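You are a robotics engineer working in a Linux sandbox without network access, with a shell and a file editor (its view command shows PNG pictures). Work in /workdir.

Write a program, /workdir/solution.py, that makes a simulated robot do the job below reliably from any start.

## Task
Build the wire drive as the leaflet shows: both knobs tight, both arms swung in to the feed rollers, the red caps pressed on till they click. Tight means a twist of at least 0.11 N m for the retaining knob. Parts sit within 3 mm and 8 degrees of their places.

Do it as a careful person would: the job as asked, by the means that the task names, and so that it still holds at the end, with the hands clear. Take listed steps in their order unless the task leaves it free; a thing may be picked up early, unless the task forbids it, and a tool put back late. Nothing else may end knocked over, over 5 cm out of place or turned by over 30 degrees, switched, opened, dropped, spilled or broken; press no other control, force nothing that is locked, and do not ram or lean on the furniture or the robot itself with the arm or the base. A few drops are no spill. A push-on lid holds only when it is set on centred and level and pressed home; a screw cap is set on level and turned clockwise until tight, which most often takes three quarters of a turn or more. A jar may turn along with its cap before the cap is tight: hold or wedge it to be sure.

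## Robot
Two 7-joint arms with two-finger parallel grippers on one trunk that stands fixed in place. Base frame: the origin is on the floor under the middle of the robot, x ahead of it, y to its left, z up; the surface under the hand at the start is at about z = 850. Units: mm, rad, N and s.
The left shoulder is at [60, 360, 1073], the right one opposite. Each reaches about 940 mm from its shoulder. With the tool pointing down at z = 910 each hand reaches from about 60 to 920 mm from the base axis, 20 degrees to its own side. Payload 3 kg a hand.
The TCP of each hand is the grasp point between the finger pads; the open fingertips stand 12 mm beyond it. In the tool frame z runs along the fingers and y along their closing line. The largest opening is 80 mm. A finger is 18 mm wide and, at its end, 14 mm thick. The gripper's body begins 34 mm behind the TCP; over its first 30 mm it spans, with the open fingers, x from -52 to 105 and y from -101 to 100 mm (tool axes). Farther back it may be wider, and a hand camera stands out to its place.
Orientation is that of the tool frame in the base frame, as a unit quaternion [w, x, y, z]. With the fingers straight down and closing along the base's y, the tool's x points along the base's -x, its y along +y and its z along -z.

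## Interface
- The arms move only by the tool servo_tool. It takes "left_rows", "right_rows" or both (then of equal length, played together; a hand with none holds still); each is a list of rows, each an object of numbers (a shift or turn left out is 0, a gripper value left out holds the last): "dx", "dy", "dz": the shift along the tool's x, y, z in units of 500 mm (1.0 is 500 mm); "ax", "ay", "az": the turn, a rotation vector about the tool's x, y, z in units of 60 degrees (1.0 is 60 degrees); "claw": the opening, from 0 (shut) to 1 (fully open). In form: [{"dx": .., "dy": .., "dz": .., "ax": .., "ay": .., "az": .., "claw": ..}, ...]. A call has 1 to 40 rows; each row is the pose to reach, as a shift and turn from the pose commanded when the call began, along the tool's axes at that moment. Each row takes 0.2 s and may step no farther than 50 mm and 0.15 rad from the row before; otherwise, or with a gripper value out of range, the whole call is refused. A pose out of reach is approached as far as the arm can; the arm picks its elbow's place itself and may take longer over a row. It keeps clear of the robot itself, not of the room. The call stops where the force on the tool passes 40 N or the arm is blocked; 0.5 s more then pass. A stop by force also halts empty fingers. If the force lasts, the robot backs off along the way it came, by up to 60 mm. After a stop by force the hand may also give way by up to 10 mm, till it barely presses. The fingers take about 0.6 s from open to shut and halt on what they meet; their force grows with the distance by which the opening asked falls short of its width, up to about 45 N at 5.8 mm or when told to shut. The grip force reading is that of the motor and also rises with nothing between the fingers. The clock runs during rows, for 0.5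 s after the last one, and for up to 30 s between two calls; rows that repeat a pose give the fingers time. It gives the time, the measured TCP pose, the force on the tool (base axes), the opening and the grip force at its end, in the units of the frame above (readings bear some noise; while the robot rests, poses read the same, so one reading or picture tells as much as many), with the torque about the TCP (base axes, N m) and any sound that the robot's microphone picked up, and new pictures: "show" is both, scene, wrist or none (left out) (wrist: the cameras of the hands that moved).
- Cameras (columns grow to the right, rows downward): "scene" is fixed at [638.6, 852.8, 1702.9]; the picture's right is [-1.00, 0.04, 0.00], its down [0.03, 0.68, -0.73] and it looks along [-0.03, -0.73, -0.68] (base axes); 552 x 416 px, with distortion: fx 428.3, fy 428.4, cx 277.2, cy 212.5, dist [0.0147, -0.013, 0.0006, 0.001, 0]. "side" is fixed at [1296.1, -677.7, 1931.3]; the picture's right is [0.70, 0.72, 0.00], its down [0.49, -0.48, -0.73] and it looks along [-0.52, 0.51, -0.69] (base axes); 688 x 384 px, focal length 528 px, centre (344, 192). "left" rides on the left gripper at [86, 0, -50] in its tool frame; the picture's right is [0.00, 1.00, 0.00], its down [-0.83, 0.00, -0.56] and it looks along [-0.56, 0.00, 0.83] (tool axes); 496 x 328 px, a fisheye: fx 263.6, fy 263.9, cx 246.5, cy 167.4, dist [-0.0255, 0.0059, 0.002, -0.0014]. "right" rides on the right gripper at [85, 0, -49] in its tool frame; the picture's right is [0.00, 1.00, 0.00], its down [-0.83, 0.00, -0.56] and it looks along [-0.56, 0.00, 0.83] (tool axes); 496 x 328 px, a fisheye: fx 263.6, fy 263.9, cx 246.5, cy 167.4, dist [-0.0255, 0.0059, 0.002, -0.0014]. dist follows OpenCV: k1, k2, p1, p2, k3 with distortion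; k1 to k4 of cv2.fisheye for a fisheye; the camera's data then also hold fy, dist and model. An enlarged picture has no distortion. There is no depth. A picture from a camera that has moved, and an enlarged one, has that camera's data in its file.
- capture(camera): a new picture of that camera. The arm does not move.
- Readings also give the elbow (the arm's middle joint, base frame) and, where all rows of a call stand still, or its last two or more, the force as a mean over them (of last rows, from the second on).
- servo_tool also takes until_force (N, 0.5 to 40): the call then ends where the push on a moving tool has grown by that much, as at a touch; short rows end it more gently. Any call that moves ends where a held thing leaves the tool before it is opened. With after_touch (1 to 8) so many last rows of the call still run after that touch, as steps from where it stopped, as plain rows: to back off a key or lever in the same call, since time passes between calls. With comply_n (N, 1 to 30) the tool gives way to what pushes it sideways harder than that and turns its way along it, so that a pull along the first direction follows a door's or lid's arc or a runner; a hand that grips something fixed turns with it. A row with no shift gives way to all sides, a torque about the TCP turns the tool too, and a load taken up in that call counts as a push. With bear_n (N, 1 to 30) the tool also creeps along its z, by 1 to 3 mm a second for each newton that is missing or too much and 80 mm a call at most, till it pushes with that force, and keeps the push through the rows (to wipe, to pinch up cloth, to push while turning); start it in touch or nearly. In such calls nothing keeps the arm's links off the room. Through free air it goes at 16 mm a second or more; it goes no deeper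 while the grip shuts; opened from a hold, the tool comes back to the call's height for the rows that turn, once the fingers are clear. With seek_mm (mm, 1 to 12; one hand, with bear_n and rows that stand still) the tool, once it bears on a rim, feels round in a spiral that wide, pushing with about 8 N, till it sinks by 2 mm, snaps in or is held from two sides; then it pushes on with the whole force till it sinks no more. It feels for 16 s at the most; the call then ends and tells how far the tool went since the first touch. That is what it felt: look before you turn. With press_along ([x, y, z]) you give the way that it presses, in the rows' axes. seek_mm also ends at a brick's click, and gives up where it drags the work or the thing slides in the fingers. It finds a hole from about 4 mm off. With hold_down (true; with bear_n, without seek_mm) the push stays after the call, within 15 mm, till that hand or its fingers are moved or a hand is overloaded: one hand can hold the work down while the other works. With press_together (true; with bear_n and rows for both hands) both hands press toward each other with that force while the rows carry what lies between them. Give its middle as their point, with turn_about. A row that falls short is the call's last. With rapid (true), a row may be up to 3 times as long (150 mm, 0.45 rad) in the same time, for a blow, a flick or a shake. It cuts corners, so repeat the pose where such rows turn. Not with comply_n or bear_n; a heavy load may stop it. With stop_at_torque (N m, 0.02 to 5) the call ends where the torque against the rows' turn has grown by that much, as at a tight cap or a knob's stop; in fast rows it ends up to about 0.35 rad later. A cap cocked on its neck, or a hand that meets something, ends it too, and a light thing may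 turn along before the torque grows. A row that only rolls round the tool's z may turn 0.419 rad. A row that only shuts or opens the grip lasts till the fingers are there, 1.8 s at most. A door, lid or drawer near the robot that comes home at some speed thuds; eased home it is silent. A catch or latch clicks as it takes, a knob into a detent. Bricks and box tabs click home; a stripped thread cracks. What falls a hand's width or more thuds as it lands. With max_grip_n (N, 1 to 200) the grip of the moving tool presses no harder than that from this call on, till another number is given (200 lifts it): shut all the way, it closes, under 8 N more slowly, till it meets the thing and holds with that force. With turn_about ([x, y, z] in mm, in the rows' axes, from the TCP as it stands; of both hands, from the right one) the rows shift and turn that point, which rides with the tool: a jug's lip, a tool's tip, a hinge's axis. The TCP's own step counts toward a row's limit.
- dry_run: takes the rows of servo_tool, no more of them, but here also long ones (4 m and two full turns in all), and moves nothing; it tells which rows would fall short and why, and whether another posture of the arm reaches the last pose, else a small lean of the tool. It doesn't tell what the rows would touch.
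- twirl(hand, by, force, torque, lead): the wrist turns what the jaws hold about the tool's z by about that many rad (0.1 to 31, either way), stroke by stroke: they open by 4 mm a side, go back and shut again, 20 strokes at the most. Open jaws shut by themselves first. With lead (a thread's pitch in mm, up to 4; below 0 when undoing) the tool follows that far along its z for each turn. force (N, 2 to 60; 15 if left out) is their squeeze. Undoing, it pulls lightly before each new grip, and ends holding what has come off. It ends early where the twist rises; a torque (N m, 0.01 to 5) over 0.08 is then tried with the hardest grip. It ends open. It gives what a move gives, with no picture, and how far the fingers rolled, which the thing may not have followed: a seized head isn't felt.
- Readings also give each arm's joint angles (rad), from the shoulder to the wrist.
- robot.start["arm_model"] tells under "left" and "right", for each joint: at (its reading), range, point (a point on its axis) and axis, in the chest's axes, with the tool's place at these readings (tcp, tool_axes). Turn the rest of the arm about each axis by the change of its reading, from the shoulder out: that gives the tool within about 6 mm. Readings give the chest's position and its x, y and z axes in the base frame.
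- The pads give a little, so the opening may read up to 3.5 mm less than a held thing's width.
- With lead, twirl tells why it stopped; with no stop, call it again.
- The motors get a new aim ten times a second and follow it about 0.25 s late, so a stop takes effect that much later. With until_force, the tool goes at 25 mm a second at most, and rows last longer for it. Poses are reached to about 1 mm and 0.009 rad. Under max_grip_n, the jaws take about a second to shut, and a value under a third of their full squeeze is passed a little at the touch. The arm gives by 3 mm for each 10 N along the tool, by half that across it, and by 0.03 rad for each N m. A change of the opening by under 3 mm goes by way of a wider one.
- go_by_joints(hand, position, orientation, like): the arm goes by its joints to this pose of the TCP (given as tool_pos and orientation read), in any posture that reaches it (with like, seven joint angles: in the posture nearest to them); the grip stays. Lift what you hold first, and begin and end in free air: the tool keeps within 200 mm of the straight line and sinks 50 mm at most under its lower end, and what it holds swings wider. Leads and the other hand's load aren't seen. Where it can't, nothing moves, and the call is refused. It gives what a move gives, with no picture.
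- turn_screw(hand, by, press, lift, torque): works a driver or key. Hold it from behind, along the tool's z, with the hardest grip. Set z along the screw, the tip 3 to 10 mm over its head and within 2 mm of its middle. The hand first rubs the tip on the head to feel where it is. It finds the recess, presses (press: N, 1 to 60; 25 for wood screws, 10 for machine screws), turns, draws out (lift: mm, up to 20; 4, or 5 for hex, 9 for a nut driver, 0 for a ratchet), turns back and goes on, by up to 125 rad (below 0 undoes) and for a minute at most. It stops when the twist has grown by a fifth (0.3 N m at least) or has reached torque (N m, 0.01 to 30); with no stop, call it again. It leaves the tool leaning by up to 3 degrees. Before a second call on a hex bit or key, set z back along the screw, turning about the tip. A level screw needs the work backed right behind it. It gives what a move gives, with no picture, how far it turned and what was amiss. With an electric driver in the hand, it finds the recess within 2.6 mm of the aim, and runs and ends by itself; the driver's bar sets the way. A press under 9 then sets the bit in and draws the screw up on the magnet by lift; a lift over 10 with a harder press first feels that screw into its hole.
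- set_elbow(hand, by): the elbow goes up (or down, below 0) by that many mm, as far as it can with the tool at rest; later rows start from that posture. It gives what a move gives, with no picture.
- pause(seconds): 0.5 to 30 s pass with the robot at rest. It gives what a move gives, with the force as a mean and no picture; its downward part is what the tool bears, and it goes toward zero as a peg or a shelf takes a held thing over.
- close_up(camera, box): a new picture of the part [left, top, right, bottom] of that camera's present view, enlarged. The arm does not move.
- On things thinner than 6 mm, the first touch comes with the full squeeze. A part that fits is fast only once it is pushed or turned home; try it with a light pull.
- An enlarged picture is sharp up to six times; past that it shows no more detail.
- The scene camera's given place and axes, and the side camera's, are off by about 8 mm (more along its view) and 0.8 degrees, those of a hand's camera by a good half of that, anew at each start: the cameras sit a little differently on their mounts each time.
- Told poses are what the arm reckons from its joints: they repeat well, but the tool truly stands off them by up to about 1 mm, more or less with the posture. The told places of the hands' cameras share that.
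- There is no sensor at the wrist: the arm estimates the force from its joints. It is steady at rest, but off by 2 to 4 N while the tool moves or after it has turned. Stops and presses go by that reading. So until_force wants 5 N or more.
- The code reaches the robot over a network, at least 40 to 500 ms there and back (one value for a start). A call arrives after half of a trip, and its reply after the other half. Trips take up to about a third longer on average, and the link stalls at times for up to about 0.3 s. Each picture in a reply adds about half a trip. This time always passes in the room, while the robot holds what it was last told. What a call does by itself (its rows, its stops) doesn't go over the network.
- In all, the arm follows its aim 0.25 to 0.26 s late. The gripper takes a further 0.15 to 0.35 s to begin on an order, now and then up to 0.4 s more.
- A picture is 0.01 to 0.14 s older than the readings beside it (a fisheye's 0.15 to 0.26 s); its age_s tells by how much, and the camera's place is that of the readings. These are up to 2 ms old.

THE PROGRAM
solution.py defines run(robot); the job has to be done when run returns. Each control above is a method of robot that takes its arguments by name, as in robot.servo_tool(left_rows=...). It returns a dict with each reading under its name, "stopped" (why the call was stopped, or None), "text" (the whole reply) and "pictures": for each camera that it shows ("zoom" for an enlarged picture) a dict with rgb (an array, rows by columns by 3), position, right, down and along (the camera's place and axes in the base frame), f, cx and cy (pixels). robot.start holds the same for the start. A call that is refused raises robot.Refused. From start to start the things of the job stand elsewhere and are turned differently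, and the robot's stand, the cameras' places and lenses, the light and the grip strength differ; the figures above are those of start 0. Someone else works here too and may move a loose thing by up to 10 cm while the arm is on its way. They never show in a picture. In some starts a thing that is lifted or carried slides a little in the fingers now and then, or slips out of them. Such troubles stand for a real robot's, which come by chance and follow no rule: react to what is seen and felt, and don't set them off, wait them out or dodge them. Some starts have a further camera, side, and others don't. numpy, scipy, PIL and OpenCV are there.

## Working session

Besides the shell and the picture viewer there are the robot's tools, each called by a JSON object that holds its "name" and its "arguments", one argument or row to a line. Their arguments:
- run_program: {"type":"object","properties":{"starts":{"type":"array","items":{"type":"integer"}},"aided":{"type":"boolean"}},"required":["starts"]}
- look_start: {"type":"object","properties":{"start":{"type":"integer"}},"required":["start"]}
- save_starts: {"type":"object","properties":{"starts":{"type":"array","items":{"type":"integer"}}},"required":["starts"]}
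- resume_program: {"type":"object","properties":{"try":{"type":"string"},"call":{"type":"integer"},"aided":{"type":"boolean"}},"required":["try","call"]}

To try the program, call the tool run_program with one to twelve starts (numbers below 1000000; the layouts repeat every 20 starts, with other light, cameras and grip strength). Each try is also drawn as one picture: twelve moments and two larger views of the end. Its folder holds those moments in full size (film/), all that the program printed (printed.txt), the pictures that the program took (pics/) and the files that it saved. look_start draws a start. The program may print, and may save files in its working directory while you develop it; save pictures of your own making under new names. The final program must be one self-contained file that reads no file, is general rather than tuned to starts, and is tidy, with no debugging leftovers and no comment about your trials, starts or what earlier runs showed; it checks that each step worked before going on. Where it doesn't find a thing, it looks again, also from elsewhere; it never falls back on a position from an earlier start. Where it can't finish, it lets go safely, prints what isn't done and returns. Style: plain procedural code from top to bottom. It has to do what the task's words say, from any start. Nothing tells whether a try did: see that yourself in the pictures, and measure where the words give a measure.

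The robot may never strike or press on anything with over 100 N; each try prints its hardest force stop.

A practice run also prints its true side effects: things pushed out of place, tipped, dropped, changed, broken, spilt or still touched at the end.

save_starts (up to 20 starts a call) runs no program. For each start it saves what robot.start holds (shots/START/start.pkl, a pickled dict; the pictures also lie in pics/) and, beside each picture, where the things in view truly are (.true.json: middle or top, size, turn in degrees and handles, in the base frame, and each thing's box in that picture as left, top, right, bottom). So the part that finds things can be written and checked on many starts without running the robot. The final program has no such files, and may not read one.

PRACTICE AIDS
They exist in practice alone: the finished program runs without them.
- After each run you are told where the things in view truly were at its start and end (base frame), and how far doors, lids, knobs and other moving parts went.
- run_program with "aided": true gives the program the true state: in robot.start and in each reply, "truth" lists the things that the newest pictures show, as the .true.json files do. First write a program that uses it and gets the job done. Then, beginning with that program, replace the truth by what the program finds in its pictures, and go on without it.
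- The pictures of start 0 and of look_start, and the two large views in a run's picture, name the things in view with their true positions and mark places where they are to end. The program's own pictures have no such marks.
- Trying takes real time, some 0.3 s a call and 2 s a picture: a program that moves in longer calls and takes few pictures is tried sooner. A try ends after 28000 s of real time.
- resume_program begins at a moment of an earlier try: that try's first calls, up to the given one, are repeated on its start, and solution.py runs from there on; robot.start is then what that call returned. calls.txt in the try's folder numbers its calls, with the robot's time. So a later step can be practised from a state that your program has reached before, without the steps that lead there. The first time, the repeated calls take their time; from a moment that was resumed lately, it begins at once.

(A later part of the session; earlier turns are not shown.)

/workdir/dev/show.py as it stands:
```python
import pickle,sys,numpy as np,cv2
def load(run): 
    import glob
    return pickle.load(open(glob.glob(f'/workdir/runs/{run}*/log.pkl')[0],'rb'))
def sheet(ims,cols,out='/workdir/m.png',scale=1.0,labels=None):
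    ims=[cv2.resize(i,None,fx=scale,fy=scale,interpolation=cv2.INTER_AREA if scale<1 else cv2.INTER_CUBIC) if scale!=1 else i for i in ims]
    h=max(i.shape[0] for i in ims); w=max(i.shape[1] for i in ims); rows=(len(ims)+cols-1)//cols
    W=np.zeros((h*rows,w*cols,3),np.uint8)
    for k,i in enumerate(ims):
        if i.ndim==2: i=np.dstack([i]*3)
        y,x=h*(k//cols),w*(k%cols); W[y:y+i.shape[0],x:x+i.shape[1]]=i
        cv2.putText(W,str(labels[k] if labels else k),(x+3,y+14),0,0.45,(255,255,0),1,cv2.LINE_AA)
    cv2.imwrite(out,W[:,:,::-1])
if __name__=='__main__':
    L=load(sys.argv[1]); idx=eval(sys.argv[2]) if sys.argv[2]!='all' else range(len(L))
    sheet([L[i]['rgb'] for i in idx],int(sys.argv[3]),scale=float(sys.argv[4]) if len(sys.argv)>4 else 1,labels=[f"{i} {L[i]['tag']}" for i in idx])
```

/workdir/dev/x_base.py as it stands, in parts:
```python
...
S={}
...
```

View /workdir/m.png

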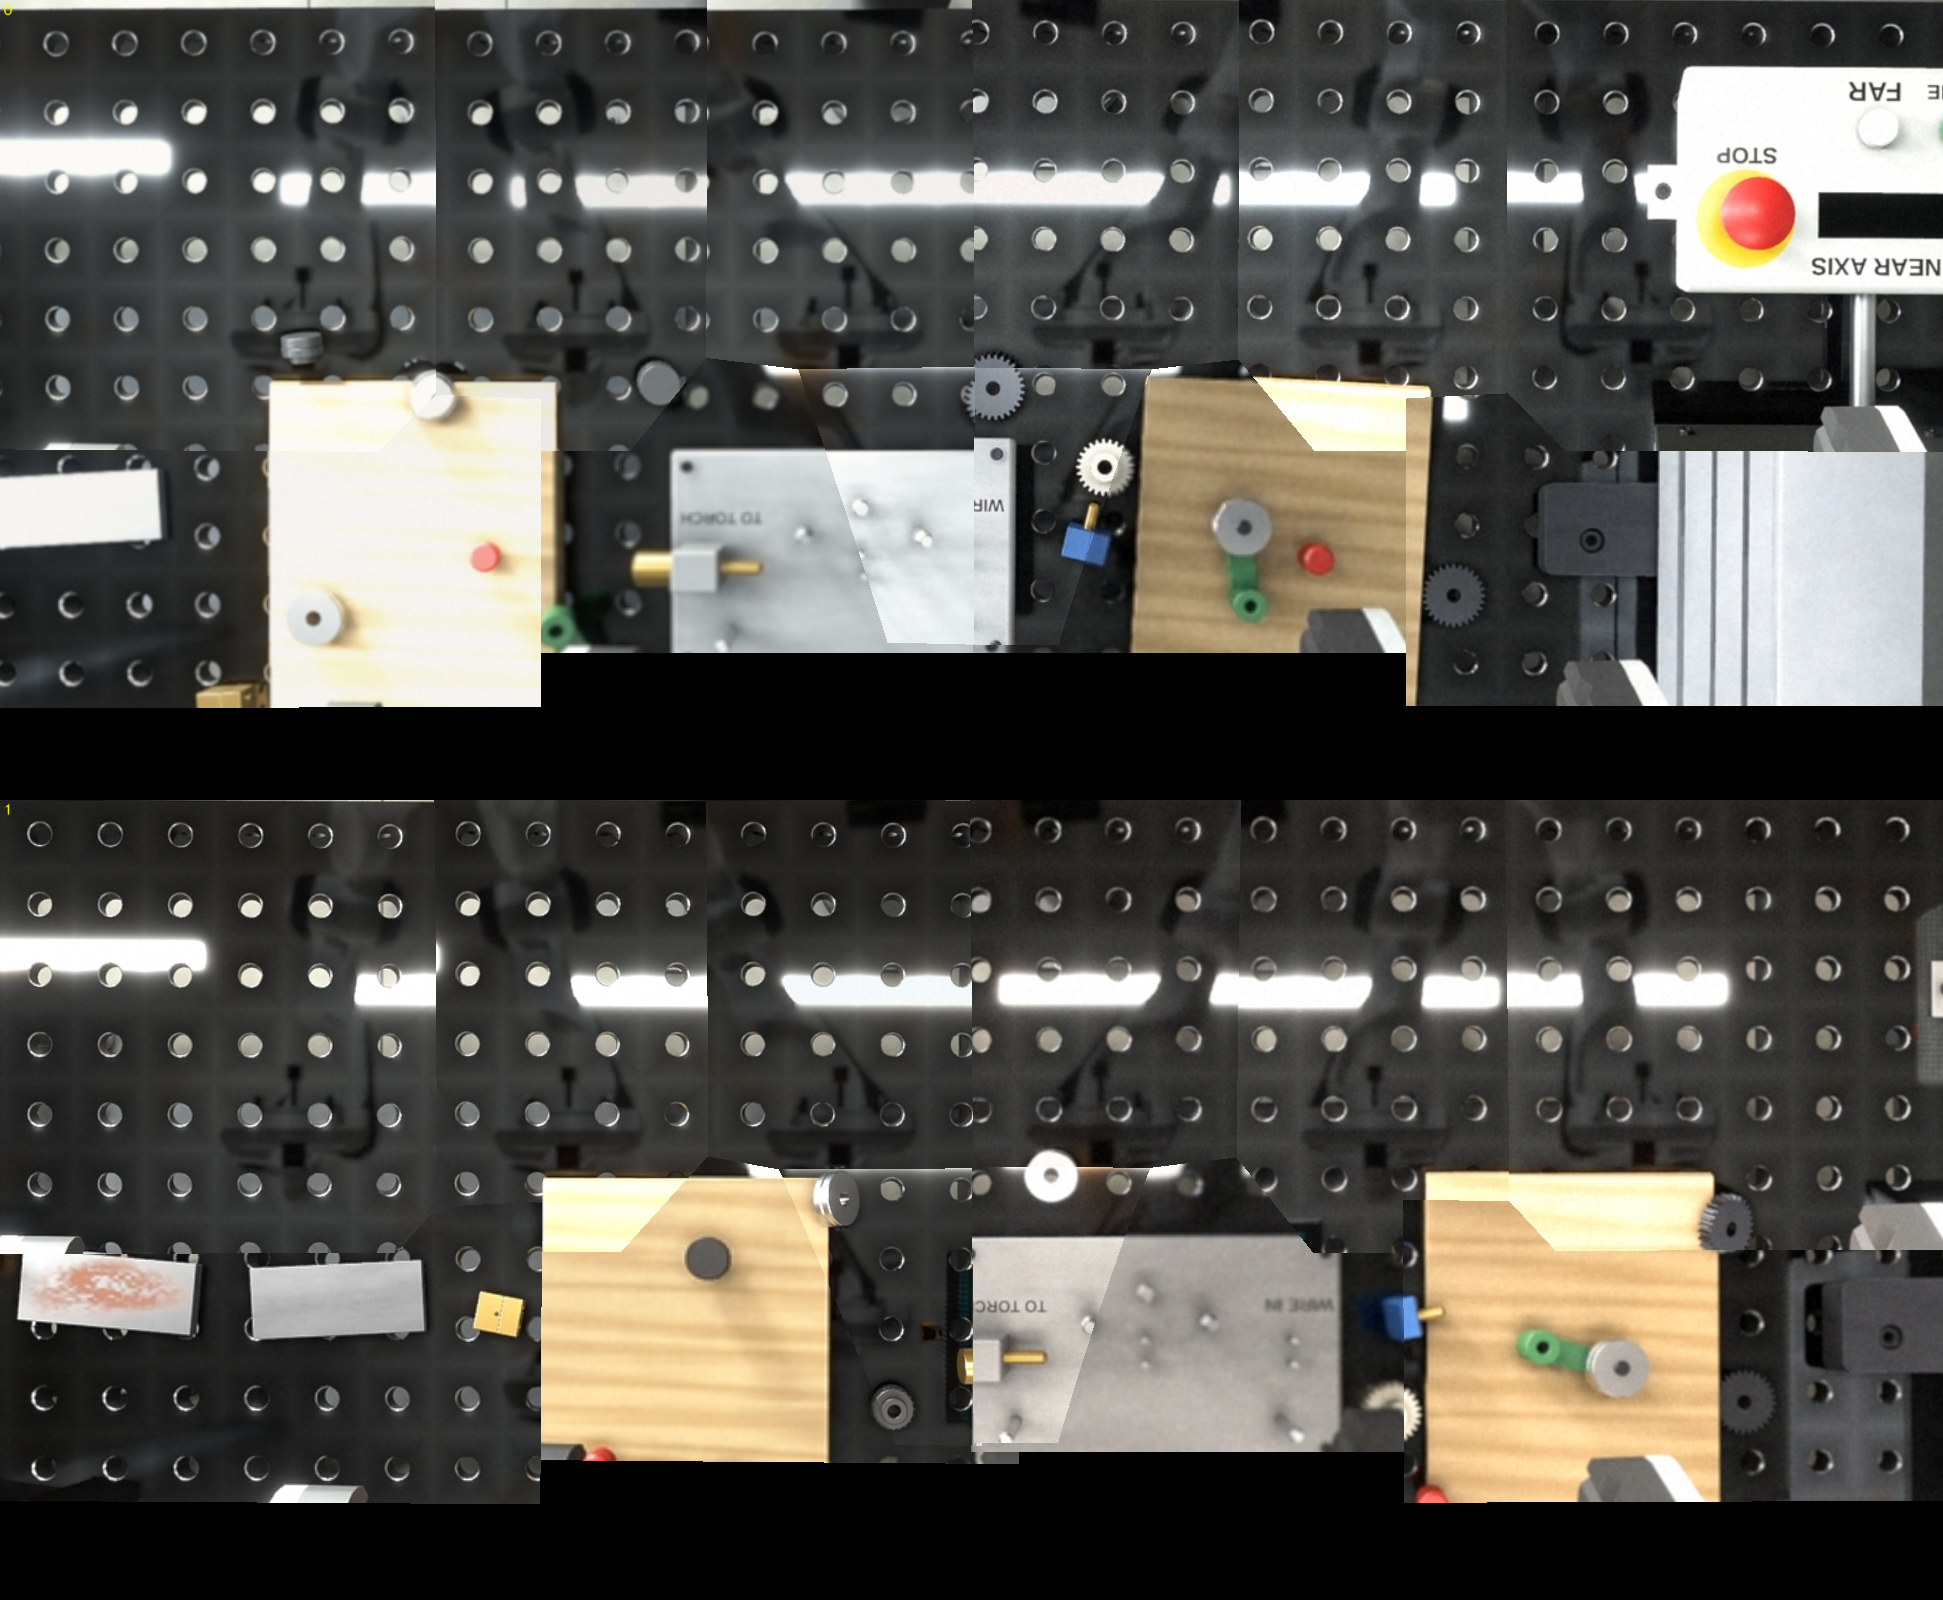

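```bash
cd /workdir; cat > dev/a.py <<'E'
import sys; sys.path.insert(0,'dev')
from show import *
ims=[];lab=[]
for r in sys.argv[1:]:
    L=load(r)
    for i,p in enumerate(L):
        if 'thing' in p and p['thing']['tilt']>0: ims.append(p['rgb']); lab.append(f"{r[-2:]}:{i} {p['tag']} {p['thing']['tilt']}")
sheet(ims,8,scale=0.5,labels=lab)
E
python3 dev/a.py 006_start21 006_start26 006_start31 006_start32
```

```text
(no output)
```

View /workdir/m.png

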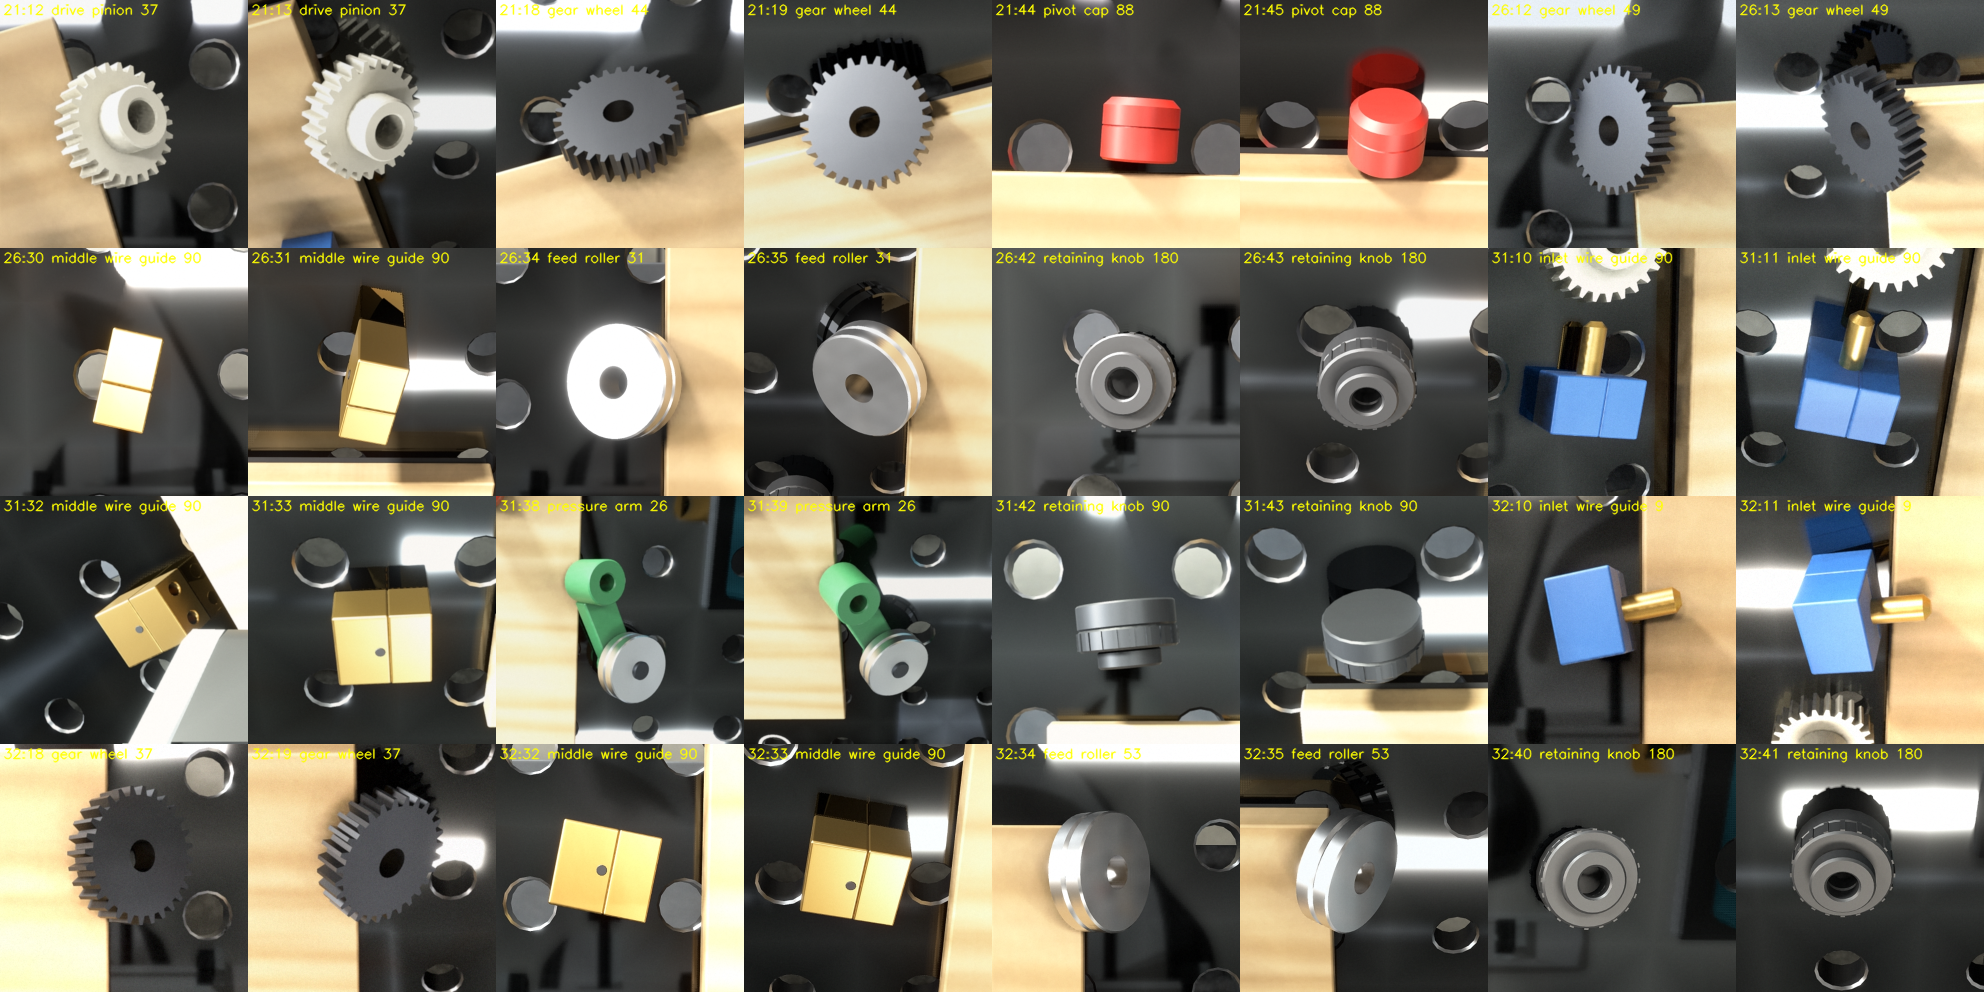

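```bash
cd /workdir; mkdir -p src; cat > src/10_math.py <<'E'
# ---------------------------------------------------------------- poses

def rot(vector):
    return cv2.Rodrigues(np.asarray(vector, float))[0]


def rotvec(matrix):
    return Rotation.from_matrix(matrix).as_rotvec()


def rx(degrees):
    return rot([np.radians(degrees), 0, 0])


def ry(degrees):
    return rot([0, np.radians(degrees), 0])


def rz(degrees):
    return rot([0, 0, np.radians(degrees)])


def unit(v):
    v = np.asarray(v, float)
    return v / np.maximum(np.linalg.norm(v, axis=-1, keepdims=True), 1e-9)


def norm(v):
    return float(np.linalg.norm(v))


def frame(place=(0, 0, 0), axes=None):
    """A pose as a 4 x 4 matrix."""
    T = np.eye(4)
    T[:3, 3] = place
    if axes is not None:
        T[:3, :3] = axes
    return T


def inv(T):
    return frame(-T[:3, :3].T @ T[:3, 3], T[:3, :3].T)


def apply(T, points):
    return np.asarray(points, float) @ T[:3, :3].T + T[:3, 3]


def shifted(T, by):
    return frame(by) @ T


def turned(T, axes, about=None):
    """The pose T turned by a rotation of the outer frame about a point (its own origin if none)."""
    about = T[:3, 3] if about is None else np.asarray(about, float)
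    return frame(about - axes @ about, axes) @ T


def angle(a, b):
    return float(np.degrees(np.arccos(np.clip(unit(a) @ unit(b), -1, 1))))


def heading(v):
    return float(np.degrees(np.arctan2(v[1], v[0])))


def wrap(degrees, period=360.0):
    return (degrees + period / 2) % period - period / 2


def swing(a, b):
    """The least rotation that takes direction a to direction b."""
    axis = np.cross(a, b)
    if norm(axis) < 1e-9:
        axis = np.cross(a, [0.6, 0.8, 0.01])
    return rot(unit(axis) * np.radians(angle(a, b)))


E
cat > src/20_shapes.py <<'E'
# ---------------------------------------------------------------- shapes
# A shape is a list of solids (for hiding and for clearance) and a table of edge samples with the columns
# point, tangent, the normals of the two faces that meet there, length, and 1 if it shows only in outline.

def edge_rows(a, b, n1, n2, step, smooth=0.0):
    a, b = np.asarray(a, float), np.asarray(b, float)
    n = max(1, round(norm(b - a) / step))
    return [np.r_[a + (b - a) * (i + 0.5) / n, unit(b - a), n1, n2, norm(b - a) / n, smooth] for i in range(n)]


def placed(rows, T):
    rows = np.array(rows)
    rows[:, :3] = apply(T, rows[:, :3])
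    for i in (3, 6, 9):
        rows[:, i:i + 3] = rows[:, i:i + 3] @ T[:3, :3].T
    return rows


def lathe(profile, T=np.eye(4), step=1.5, hidden=()):
    """Edges of a body of revolution; its (radius, z) profile runs outward below and inward on top."""
    profile = np.array(profile, float)
    way = unit(np.diff(profile, axis=0))
    normals = np.c_[way[:, 1], -way[:, 0]]
    rows = []
    for i in range(1, len(profile) - 1):
        r, z = profile[i]
        n = max(12, round(2 * np.pi * r / step))
        for a in np.arange(n) * 2 * np.pi / n if i not in hidden else []:
            c, s = np.cos(a), np.sin(a)
            faces = [(q * c, q * s, w) for q, w in normals[i - 1:i + 1]]
            rows.append(np.r_[r * c, r * s, z, -s, c, 0, faces[0], faces[1], 2 * np.pi * r / n, 0])
    for (r0, z0), (r1, z1), (q, w) in zip(profile, profile[1:], normals):
        if q > 0.5 and z1 - z0 > 1.9:
            for a in np.arange(48) * np.pi / 24:
                c, s = np.cos(a), np.sin(a)
                faces = [(q * np.cos(a + d), q * np.sin(a + d), w) for d in (-np.pi / 48, np.pi / 48)]
                rows += edge_rows([r0 * c, r0 * s, z0], [r1 * c, r1 * s, z1], *faces, 1.5 * step, 1.0)
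    return placed(rows, T)


def prism(outline, z0, z1, step=1.5, posts=None):
    """Edges of an upright prism on an anticlockwise outline; posts picks the corners with upright edges."""
    outline = np.array(outline, float)
    way = unit(np.roll(outline, -1, 0) - outline)
    normals = np.c_[way[:, 1], -way[:, 0], np.zeros(len(way))]
    rows = []
    for i, (a, b) in enumerate(zip(outline, np.roll(outline, -1, 0))):
        rows += edge_rows([*a, z1], [*b, z1], normals[i], [0, 0, 1], step)
        rows += edge_rows([*a, z0], [*b, z0], normals[i], [0, 0, -1], step)
        if posts is None or posts(i):
            rows += edge_rows([*a, z0], [*a, z1], normals[i - 1], normals[i], step if posts is None else 3 * step)
    return np.array(rows)


def block(lo, hi, step=1.5):
    return prism([(lo[0], lo[1]), (hi[0], lo[1]), (hi[0], hi[1]), (lo[0], hi[1])], lo[2], hi[2], step)


def seam(x, y, z):
    """A level line round a block of these half widths."""
    corners = [(-x, -y, z), (x, -y, z), (x, y, z), (-x, y, z)]
    normals = [(0, -1, 0), (1, 0, 0), (0, 1, 0), (-1, 0, 0)]
    return np.array([r for i, n in enumerate(normals) for r in edge_rows(corners[i], corners[(i + 1) % 4], n, n, 1.5)])


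def ring(radius, centre, normal):
    """A circle on a face: the mouth of a hole or a mark."""
    rows = lathe([(radius + 1, 0), (radius, 0), (radius - 1, 0)], frame(centre, swing([0, 0, 1], normal)), 1.2)
    return rows


def teeth(count, root, tip, z0, z1, root_half, tip_half):
    outline = []
    for k in range(count):
        for r, y in ((root, -root_half), (tip, -tip_half), (tip, tip_half), (root, root_half)):
            outline.append((rz(360 * k / count) @ [r, y, 0])[:2])
    return prism(outline, z0, z1, 2.0, lambda i: i % 4 in (1, 2))


def cylinder(radius, z0, z1, T=np.eye(4)):
    return True, inv(T @ frame([0, 0, (z0 + z1) / 2])), np.array([radius, radius, (z1 - z0) / 2])


def box(lo, hi, T=np.eye(4)):
    return False, inv(T @ frame(np.add(lo, hi) / 2)), np.subtract(hi, lo) / 2.0


def moved(solids, T):
    back = inv(T)
    return [(is_round, into @ back, half) for is_round, into, half in solids]


def distance(solids, points):
    """Distance of each point from the nearest solid, below 0 inside it."""
    best = np.full(len(points), 1e3)
    for is_round, into, half in solids:
        p = np.abs(apply(into, points))
        d = np.c_[np.hypot(p[:, 0], p[:, 1]) - half[0], p[:, 2] - half[2]] if is_round else p - half
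        best = np.minimum(best, np.linalg.norm(np.maximum(d, 0), axis=1) + np.minimum(d.max(1), 0))
    return best


def hidden_by(solids, points, eye, shrink):
    """Which points have a solid, made smaller by shrink, between them and the eye."""
    hidden = np.zeros(len(points), bool)
    for is_round, into, half in solids:
        p, half = apply(into, points), half - shrink
        d = apply(into, eye) - p
        d[np.abs(d) < 1e-9] = 1e-9
        near, far = -p / d - half / np.abs(d), -p / d + half / np.abs(d)
        if is_round:
            a, b = d[:, 0] ** 2 + d[:, 1] ** 2, p[:, 0] * d[:, 0] + p[:, 1] * d[:, 1]
            reach = np.sqrt(np.maximum(b * b - a * (p[:, 0] ** 2 + p[:, 1] ** 2 - half[0] ** 2), 0))
            near[:, :2], far[:, :2] = ((-b - reach) / a)[:, None], ((-b + reach) / a)[:, None]
        hidden |= np.maximum(near.max(1), 0) < np.minimum(far.min(1), 1)
    return hidden


E
cat > src/40_fit.py <<'E'
# ---------------------------------------------------------------- fitting shapes to pictures

def project(pic, points):
    """Pixels and depths of points in an enlarged picture."""
    v = (points - pic['cam'][:3, 3]) @ pic['cam'][:3, :3]
    depth = np.maximum(v[..., 2], 1.0)
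    return v[..., :2] / depth[..., None] * pic['f'] + pic['mid'], depth


def back_project(pic, pixel, z):
    """Where the ray through a pixel meets the level z."""
    ray = pic['cam'][:3, :3] @ np.r_[(np.asarray(pixel) - pic['mid']) / pic['f'], 1]
    return pic['cam'][:3, 3] + ray * (z - pic['cam'][2, 3]) / ray[2]


def gradients(pic, blur):
    """The colour gradient's tensor (xx, xy, yy) at a blur, in units of the picture's faintest clear edge."""
    blur = 2 ** (round(2 * np.log2(max(blur, 0.7))) / 2)
    if blur not in pic['cache']:
        soft = cv2.GaussianBlur(pic['rgb'].astype(np.float32), (0, 0), blur)
        gx, gy = (cv2.Sobel(soft, -1, a, 1 - a, scale=1 / 8) for a in (1, 0))
        tensor = np.dstack([(gx * gx).mean(2), (gx * gy).mean(2), (gy * gy).mean(2)])
        noise = np.sqrt(np.percentile((tensor[..., 0] + tensor[..., 2])[::3, ::3], 35))
        pic['cache'][blur] = tensor / np.float32(2.0 * noise + 1.0 / np.hypot(blur, 1.0)) ** 2
    return pic['cache'][blur]


def sample(image, pixels):
    pixels = pixels.astype(np.float32)
    return cv2.remap(image, pixels[..., 0], pixels[..., 1], cv2.INTER_LINEAR, borderMode=cv2.BORDER_REPLICATE)


def in_view(shape, T, pic, edges='edges'):
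    """The edge samples that a picture should show: points, pixels, depths, normals in the picture, weights."""
    rows, eye = shape[edges], apply(inv(T), pic['cam'][:3, 3])
    to_eye = unit(eye - rows[:, :3])
    a, b = (to_eye * rows[:, 6:9]).sum(1), (to_eye * rows[:, 9:12]).sum(1)
    outline = a * b <= 0
    keep = outline | ((rows[:, 13] == 0) & (np.maximum(a, b) > 0.1))
    keep[keep] = ~hidden_by(shape['solids'], rows[keep, :3], eye, shape.get('shrink', 0.6))
    rows, outline = rows[keep], outline[keep]
    points = apply(T, rows[:, :3])
    pixels, depth = project(pic, points)
    along = project(pic, points + 0.1 * rows[:, 3:6] @ T[:3, :3].T)[0] - pixels
    weight = rows[:, 12] * np.minimum(np.linalg.norm(along, axis=1) * depth / pic['f'] / 0.1, 1)
    weight *= np.where(outline, 1.0, 0.7)
    keep = (pixels > 3).all(1) & (pixels < np.array(pic['rgb'].shape[1::-1]) - 4).all(1)
    keep &= ~hidden_by(pic['screens'], points, pic['cam'][:3, 3], -0.5)
    normals = unit(along)[:, ::-1] * [1, -1]
    return points[keep], pixels[keep], depth[keep], normals[keep], weight[keep]


def find_edges(pic, pixels, normals, reach, blur):
    """For each sample the offset (px) of the likeliest edge along its normal, and how clear that edge is (0 to 1)."""
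    step = max(0.5, reach / 12)
    offsets = np.arange(-np.ceil(reach / step) - 1, np.ceil(reach / step) + 2) * step
    tensor = sample(gradients(pic, blur), pixels[:, None] + offsets[None, :, None] * normals[:, None])
    nx, ny = normals[:, :1], normals[:, 1:]
    across = tensor[..., 0] * nx * nx + 2 * tensor[..., 1] * nx * ny + tensor[..., 2] * ny * ny
    lengthwise = tensor[..., 0] + tensor[..., 2] - across
    clear = np.maximum(across - 3 * lengthwise, 0) / (across + 1.0)
    strength = np.sqrt(np.maximum(across, 1e-9))
    left, mid, right = strength[:, :-2], strength[:, 1:-1], strength[:, 2:]
    merit = ((mid > left) & (mid >= right)) * clear[:, 1:-1]
    best = np.argmax(merit * mid ** 0.25 * np.exp(-1.2 * (offsets[1:-1] / reach) ** 2), axis=1)
    i = np.arange(len(best))
    left, mid, right = left[i, best], mid[i, best], right[i, best]
    fine = np.clip(0.5 * (right - left) / np.maximum(2 * mid - left - right, 1e-6), -0.5, 0.5)
    return offsets[best + 1] + fine * step, merit[i, best]


def match(shape, T, pic, reach, edges='edges'):
    """Compares a posed shape with a picture within reach (mm).

    Gives the points, the way (in space) in which each moves across its edge, its miss (mm), how clear and how
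    near its edge is, and the length that it stands for."""
    points, pixels, depth, normals, weight = in_view(shape, T, pic, edges)
    if len(points) < 5:
        return np.zeros((0, 3)), np.zeros((0, 3)), np.zeros(0), np.zeros(0), np.zeros(0)
    per_mm = pic['f'] / np.median(depth)
    reach = max(reach * per_mm, 1.6)
    offset, clear = find_edges(pic, pixels, normals, reach, reach / 3.5)
    slope = -((pixels - pic['mid']) * normals).sum(1) / pic['f']
    across = np.c_[normals, slope] @ pic['cam'][:3, :3].T
    return points, across, offset * depth / pic['f'], clear / (1 + (offset / (0.5 * reach)) ** 4), weight


def fit(shape, T, pics, reaches, prior=None, edges='edges'):
    """Moves a pose until the shape's edges lie on those of the pictures.

    prior is a pose and a 6 x 6 weight on the shift and turn away from it, both in the base's axes."""
    for reach in reaches:
        stiff, pull = np.diag([0.02] * 3 + [6.0] * 3) / reach ** 2, np.zeros(6)
        for pic in pics:
            points, across, miss, good, weight = match(shape, T, pic, reach, edges)
            J = np.c_[across, np.cross(points - T[:3, 3], across)]
            w = 0.2 * weight * good / (0.25 * reach) ** 2
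            stiff, pull = stiff + J.T @ (J * w[:, None]), pull + J.T @ (w * miss)
        if prior is not None:
            stiff = stiff + prior[1]
            pull = pull + prior[1] @ np.r_[prior[0][:3, 3] - T[:3, 3], rotvec(prior[0][:3, :3] @ T[:3, :3].T)]
        change = np.linalg.solve(stiff, pull)
        T = frame(T[:3, 3] + change[:3], rot(change[3:]) @ T[:3, :3])
    return T


def rate(shape, T, pics, reach=0.5, edges='edges'):
    """The share of the expected edges that the pictures show, and their length (mm)."""
    found = total = 0.0
    for pic in pics:
        good, weight = match(shape, T, pic, reach, edges)[3:]
        found, total = found + float(good @ weight), total + float(weight.sum())
    return found / max(total, 1.0), total


E
cat > dev/lib.py <<'E'
import sys,glob,pickle,time
import numpy as np, cv2
from scipy.spatial.transform import Rotation
from scipy.optimize import least_squares
from scipy import ndimage
for _f in sorted(glob.glob('/workdir/src/[1-9]*.py')): exec(compile(open(_f).read(),_f,'exec'))
sys.path.insert(0,'/workdir/dev')
from show import load,sheet
def mkpic(p,delta=np.eye(4)):
    M=Rotation.from_matrix(np.array([p['right'],p['down'],p['along']]).T).as_matrix()
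    told=frame(p['position'],M)
    return dict(rgb=p['rgb'],told=told,cam=told@delta,f=p['f'],mid=np.array([p['cx'],p['cy']])-0.5,cache={},screens=[],hand=p.get('hand'))
def draw(pic,items,reach=0.5,scale=1,edges='edges'):
    im=cv2.resize(pic['rgb'],None,fx=scale,fy=scale,interpolation=cv2.INTER_CUBIC) if scale!=1 else pic['rgb'].copy()
    for shape,T in items:
        pts,across,miss,good,w=match(shape,T,pic,reach,edges)
        for u,g in zip(project(pic,pts)[0],good):
            u=(u+.5)*scale-.5
            cv2.circle(im,(int(round(u[0]*8)),int(round(u[1]*8))),8,(0,255,0) if g>.5 else (255,0,255),-1,cv2.LINE_AA,3)
    return im
E
cat > dev/a.py <<'E'
from lib import *
L=load('004')
# bolts as dark blobs, triangulated with a mount correction
obs=[]
for i,p in enumerate(L):
    pic=mkpic(p); g=cv2.GaussianBlur(p['rgb'].mean(2),(0,0),0.8)
    for k,(sx,sy) in enumerate([(-1,-1),(-1,1),(1,-1),(1,1)]):
        u,d=project(pic,np.array([575+62*sx,10+112*sy,897.])); r=int(12*pic['f']/d)
        if not(8<u[0]<488 and 8<u[1]<488): continue
        x0,y0=max(0,int(u[0])-r),max(0,int(u[1])-r); w=g[y0:int(u[1])+r,x0:int(u[0])+r]
        n,lab,st,c=cv2.connectedComponentsWithStats(ndimage.binary_fill_holes(w<0.62*np.percentile(w,70)).astype(np.uint8))
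        for j in range(1,n):
            a=st[j,4]*(d/pic['f'])**2
            if 20<a<70 and st[j,0]>0 and st[j,1]>0 and st[j,0]+st[j,2]<w.shape[1] and st[j,1]+st[j,3]<w.shape[0]: obs.append((i,k,c[j]+[x0,y0]))
print(len(obs))
def res(x):
    D=frame(x[:3],rot(x[3:6])); out=[]
    for i,k,u in obs:
        sx,sy=[(-1,-1),(-1,1),(1,-1),(1,1)][k]; pic=mkpic(L[i],D)
        v,d=project(pic,x[6:9]+rz(x[11])@[x[9]*sx,x[10]*sy,0]); out+=list((v-u)*d/pic['f'])
    return np.array(out)
r=least_squares(res,np.r_[np.zeros(6),575,10,897,62,112,0],loss='soft_l1',f_scale=0.3)
np.set_printoptions(precision=3,suppress=True); print(r.x,np.degrees(r.x[3:6]))
for o,e in zip(obs,r.fun.reshape(-1,2)): print(o[0],o[1],e,end='; ')
E
cd dev; python3 a.py
```

```text
6
[-214.51    97.716  145.001    0.362   -0.087   -1.29   658.041 -169.067
  982.796  -48.12    26.092   70.874] [ 20.746  -5.009 -73.89 ]
4 2 [ 0.    -0.001]; 4 3 [-0.004 -0.041]; 6 3 [0.004 0.042]; 8 2 [-0.006 -0.002]; 10 3 [-0.    -0.001]; 11 2 [0.006 0.003]; 
```

```bash
cd /workdir/dev; cat > b.py <<'E'
from lib import *
L=load('004')
for i,us in ((0,[(63,131),(443,134),(62,339),(441,341),(254,167),(184,192),(325,193),(254,222),(253,247),(410,222),(410,249),(92,311),(413,313),(49,116),(457,120),(48,353),(456,357)]),):
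    pic=mkpic(L[i]); print(pic['cam'],pic['f'],pic['mid'])
    for u in us: print(u,back_project(pic,u,896).round(1)-[575,10,0])
E
python3 b.py
```

```text
[[-2.20475190e-03  9.99979879e-01  5.94822298e-03  5.85600000e+02]
 [ 9.99996378e-01  2.19552928e-03  1.55656736e-03  9.40000000e+00]
 [ 1.54347654e-03  5.95163329e-03 -9.99981098e-01  1.13000000e+03]
 [ 0.00000000e+00  0.00000000e+00  0.00000000e+00  1.00000000e+00]] 397.3 [246.1 277.8]
(63, 131) [ -74. -108.  896.]
(443, 134) [-72.8 115.4 896. ]
(62, 339) [  48.3 -108.6  896. ]
(441, 341) [ 49.  114.8 896. ]
(254, 167) [-53.2   4.3 896. ]
(184, 192) [-38.4 -36.9 896. ]
(325, 193) [-38.   46.1 896. ]
(254, 222) [-20.9   4.3 896. ]
(253, 247) [ -6.2   3.8 896. ]
(410, 222) [-21.1  96.2 896. ]
(410, 249) [ -5.2  96.3 896. ]
(92, 311) [ 31.7 -90.9 896. ]
(413, 313) [ 32.5  98.2 896. ]
(49, 116) [ -82.8 -116.2  896. ]
(457, 120) [-81.1 123.6 896. ]
(48, 353) [  56.6 -116.9  896. ]
(456, 357) [ 58.5 123.7 896. ]
```

```bash
cd /workdir/dev; sed -i 's/575+62\*sx,10+112\*sy/562+62*sx,14+112*sy/; s/575,10,897,62/562,14,897,62/' a.py; python3 a.py
```

```text
32
[  3.081   1.326   5.254   0.007   0.005  -0.005 563.027  17.339 900.975
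  58.461 107.044   0.029] [ 0.424  0.263 -0.295]
0 0 [-0.35  -0.093]; 0 1 [-0.357 -0.27 ]; 0 2 [-0.643  0.164]; 0 3 [0.277 0.346]; 2 3 [0.173 0.003]; 3 2 [ 0.197 -0.224]; 4 0 [0.245 0.158]; 4 1 [-0.629 -0.016]; 4 2 [-0.11  -0.115]; 4 3 [-0.234  0.167]; 6 3 [-0.147  0.195]; 7 2 [ 0.173 -0.052]; 8 2 [-0.773 -0.133]; 8 3 [-0.018 -0.002]; 10 3 [ 0.532 -0.13 ]; 11 2 [ 0.133 -0.323]; 12 0 [ 0.639 -0.101]; 12 3 [0.75  0.513]; 14 3 [ 0.283 -0.239]; 15 2 [-0.83   0.049]; 16 1 [-0.085 -0.216]; 16 2 [-0.054  0.203]; 18 3 [0.931 1.025]; 19 2 [0.108 0.117]; 20 0 [-0.434 -0.069]; 20 2 [-0.562  0.029]; 20 3 [-0.076  0.527]; 21 0 [0.111 0.683]; 22 3 [ 0.025 -0.237]; 23 2 [ 0.214 -0.315]; 24 1 [ 0.104 -0.423]; 26 3 [-0.065  0.021]; 
```

```bash
cd /workdir/dev; cat > geo.py <<'E'
from lib import *
np.set_printoptions(precision=2,suppress=True,linewidth=170)
def vis_index(shape,T,pic):
    pts=in_view(shape,T,pic)[0]
    from scipy.spatial import cKDTree
    return cKDTree(apply(T,shape['edges'][:,:3])).query(pts)[1]
def geofit(make,P,free,groups,reaches,prior_w=0.3,verbose=True):
    """groups: list of [T, [pics]]; the pose of each group and the free params are fitted"""
    P=dict(P); P0=dict(P)
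    for reach in reaches:
        sh=make(P); D=[]
        for k in free:
            for e in (1e-4,-1e-4):
                s2=make({**P,k:P[k]+e})
                if len(s2['edges'])==len(sh['edges']): D.append((s2['edges'][:,:3]-sh['edges'][:,:3])/e); break
        D=np.array(D); n=len(free)+6*len(groups); A=np.eye(n)*0.01; b=np.zeros(n)
        for gi,g in enumerate(groups):
            T=g[0]; o=len(free)+6*gi; A[o+3:o+6,o+3:o+6]+=np.eye(3)*30
            for pic in g[1]:
                pts,ac,miss,good,w=match(sh,T,pic,reach)
                if not len(pts): continue
                idx=vis_index(sh,T,pic)
                J=np.zeros((len(pts),n)); J[:,:len(free)]=np.einsum('knj,nj->nk',D[:,idx],ac@T[:3,:3])
                J[:,o:o+3]=ac; J[:,o+3:o+6]=np.cross(pts-T[:3,3],ac)
                ww=w*good*(pic['f']/np.median(project(pic,pts)[1])/4)**2; A+=J.T@(J*ww[:,None]); b+=J.T@(ww*miss)
        for i,k in enumerate(free): A[i,i]+=prior_w; b[i]+=prior_w*(P0[k]-P[k])
        x=np.linalg.solve(A,b)
        for i,k in enumerate(free): P[k]+=x[i]
        for gi,g in enumerate(groups):
            c=x[len(free)+6*gi:][:6]; g[0]=frame(g[0][:3,3]+c[:3],rot(c[3:])@g[0][:3,:3])
    if verbose: print({k:round(float(P[k]),2) for k in free})
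    return P
E
cat > a.py <<'E'
from geo import *
L=load('004'); D=frame([3.08,1.33,5.25],rot(np.radians([.424,.263,-.295])))
def pin(r,h,c,x,y,top=None):
    prof=[(r+1,0),(r,0),(r,h-c),(r-c,h),(0,h)]
    if top: prof=[(r+1,0),(r,0),(r,top[0]-top[3]),(r-top[3],top[0]),(top[1],top[0]),(top[1],h-c),(top[1]-c,h),(0,h)]
    return lathe(prof,frame([x,y,0]),hidden=(1,4) if top else (1,))
def make(p):
    E=[block([-p['px'],-p['py'],-8],[p['px'],p['py'],p['pz']],4)]; S=[box([-p['px'],-p['py'],-8],[p['px'],p['py'],-.5])]
    for sx in(-1,1):
        for sy in(-1,1): E.append(lathe([(5,0),(p['br'],0),(p['br'],p['bh']),(0,p['bh'])],frame([sx*p['bx'],sy*107,0]),1.0)); S.append(cylinder(p['br'],0,p['bh'],frame([sx*p['bx'],sy*107,0])))
    def add(r,h,c,x,y,top=None): E.append(pin(r,h,c,x,y,top)); S.append(cylinder(top[1] if top else r,0,h-c,frame([x,y,0])))
    add(p['sr'],p['sh'],p['sc'],p['sx'],p['sy'])
    for s in(-1,1):
        add(p['ar'],p['ah'],p['ac'],p['ax'],s*p['ay']+p['ay0'],(p['ash'],p['atr'],0,p['asc']))
        add(p['gr'],p['gh'],p['gc'],p['gx']+s*p['gd'],p['my']); add(p['gr'],p['gh'],p['gc'],p['gx']+s*p['gd'],p['iy'])
        add(p['or'],p['oh'],p['oc'],p['ox'],s*p['oy']+p['oy0'])
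    E.append(block([p['b0'],p['b1'],0],[p['b2'],p['b3'],p['b4']],3)); S.append(box([p['b0'],p['b1'],0],[p['b2'],p['b3'],p['b4']]))
    Tt=frame([p['gx'],0,p['tz']],rx(-90))
    E.append(lathe([(0,p['b3']),(p['tr'],p['b3']),(p['tr'],p['t1']-1.5),(p['tr']-1.5,p['t1']),(0,p['t1'])],Tt,hidden=(1,))); S.append(cylinder(p['tr'],p['b3'],p['t1'],Tt))
    E.append(lathe([(0,p['n0']),(p['nr'],p['n0']),(p['nr'],p['b1']),(0,p['b1'])],Tt,hidden=(2,))); S.append(cylinder(p['nr'],p['n0'],p['b1'],Tt))
    return dict(edges=np.vstack(E),solids=S)
P=dict(px=67,py=115,pz=-.5,bx=58.5,br=3.6,bh=1,sr=4.9,sh=20,sc=1,sx=-37,sy=0,ar=4.9,ah=31,ac=1,ax=-22,ay=35.7,ay0=0,ash=22,atr=4,asc=.8,gr=2.4,gh=12,gc=1,gx=-.5,gd=7,my=0,iy=86,oh=32,oc=1,ox=39,oy=81,oy0=0,b0=-13,b1=-110,b2=13,b3=-84,b4=30,tz=16,tr=3.7,t1=-60,n0=-135,nr=10); P['or']=3.9
groups=[[frame([563,17.3,900.]),[mkpic(p,D) for p in L[i:i+4]]] for i in range(0,28,4)]
P=geofit(make,P,list(P),groups,[3,3,2,2,1.5,1.5,1,1,.7,.7,.5,.5,.4,.4])
for g in groups: print(g[0][:3,3],np.degrees(rotvec(g[0][:3,:3])),rate(make(P),g[0],g[1]))
sheet([draw(groups[i][1][j],[(make(P),groups[i][0])]) for i in (0,2) for j in range(4)],4)
E
python3 a.py
```

```text
{'px': 67.98, 'py': 116.46, 'pz': -1.87, 'bx': 58.63, 'br': 4.13, 'bh': 0.19, 'sr': 4.53, 'sh': 17.25, 'sc': 0.43, 'sx': -35.17, 'sy': -0.25, 'ar': 3.79, 'ah': 30.93, 'ac': 0.97, 'ax': -19.44, 'ay': 35.1, 'ay0': 0.58, 'ash': 20.13, 'atr': 3.81, 'asc': 0.05, 'gr': 2.44, 'gh': 11.41, 'gc': 0.9, 'gx': 0.19, 'gd': 6.81, 'my': 0.22, 'iy': 85.61, 'oh': 29.95, 'oc': 1.18, 'ox': 41.05, 'oy': 79.68, 'oy0': 0.1, 'b0': -11.32, 'b1': -108.69, 'b2': 11.76, 'b3': -83.62, 'b4': 26.03, 'tz': 15.45, 'tr': 3.83, 't1': -59.34, 'n0': -133.44, 'nr': 9.73, 'or': 3.9}
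[562.95  17.01 900.86] [0.07 0.02 0.04] (0.5745524934819056, 2588.5698113942876)
[562.28  17.18 901.39] [-0.02  0.12  0.01] (0.5502288240648671, 2487.680665326265)
[563.09  16.97 900.79] [-0.07  0.01 -0.03] (0.44258598943566346, 2308.0710022685375)
[562.33  16.95 901.62] [0.16 0.18 0.07] (0.48361550969840084, 2324.539284502107)
[562.45  16.83 901.24] [-0.17  0.   -0.  ] (0.5671284721448663, 2369.8816618080114)
[562.55  16.37 900.86] [ 0.14 -0.12  0.03] (0.4782197777281825, 2453.6211244301353)
[562.77  17.44 900.74] [-0.12 -0.06 -0.01] (0.5194203663176652, 2530.422916749105)
```

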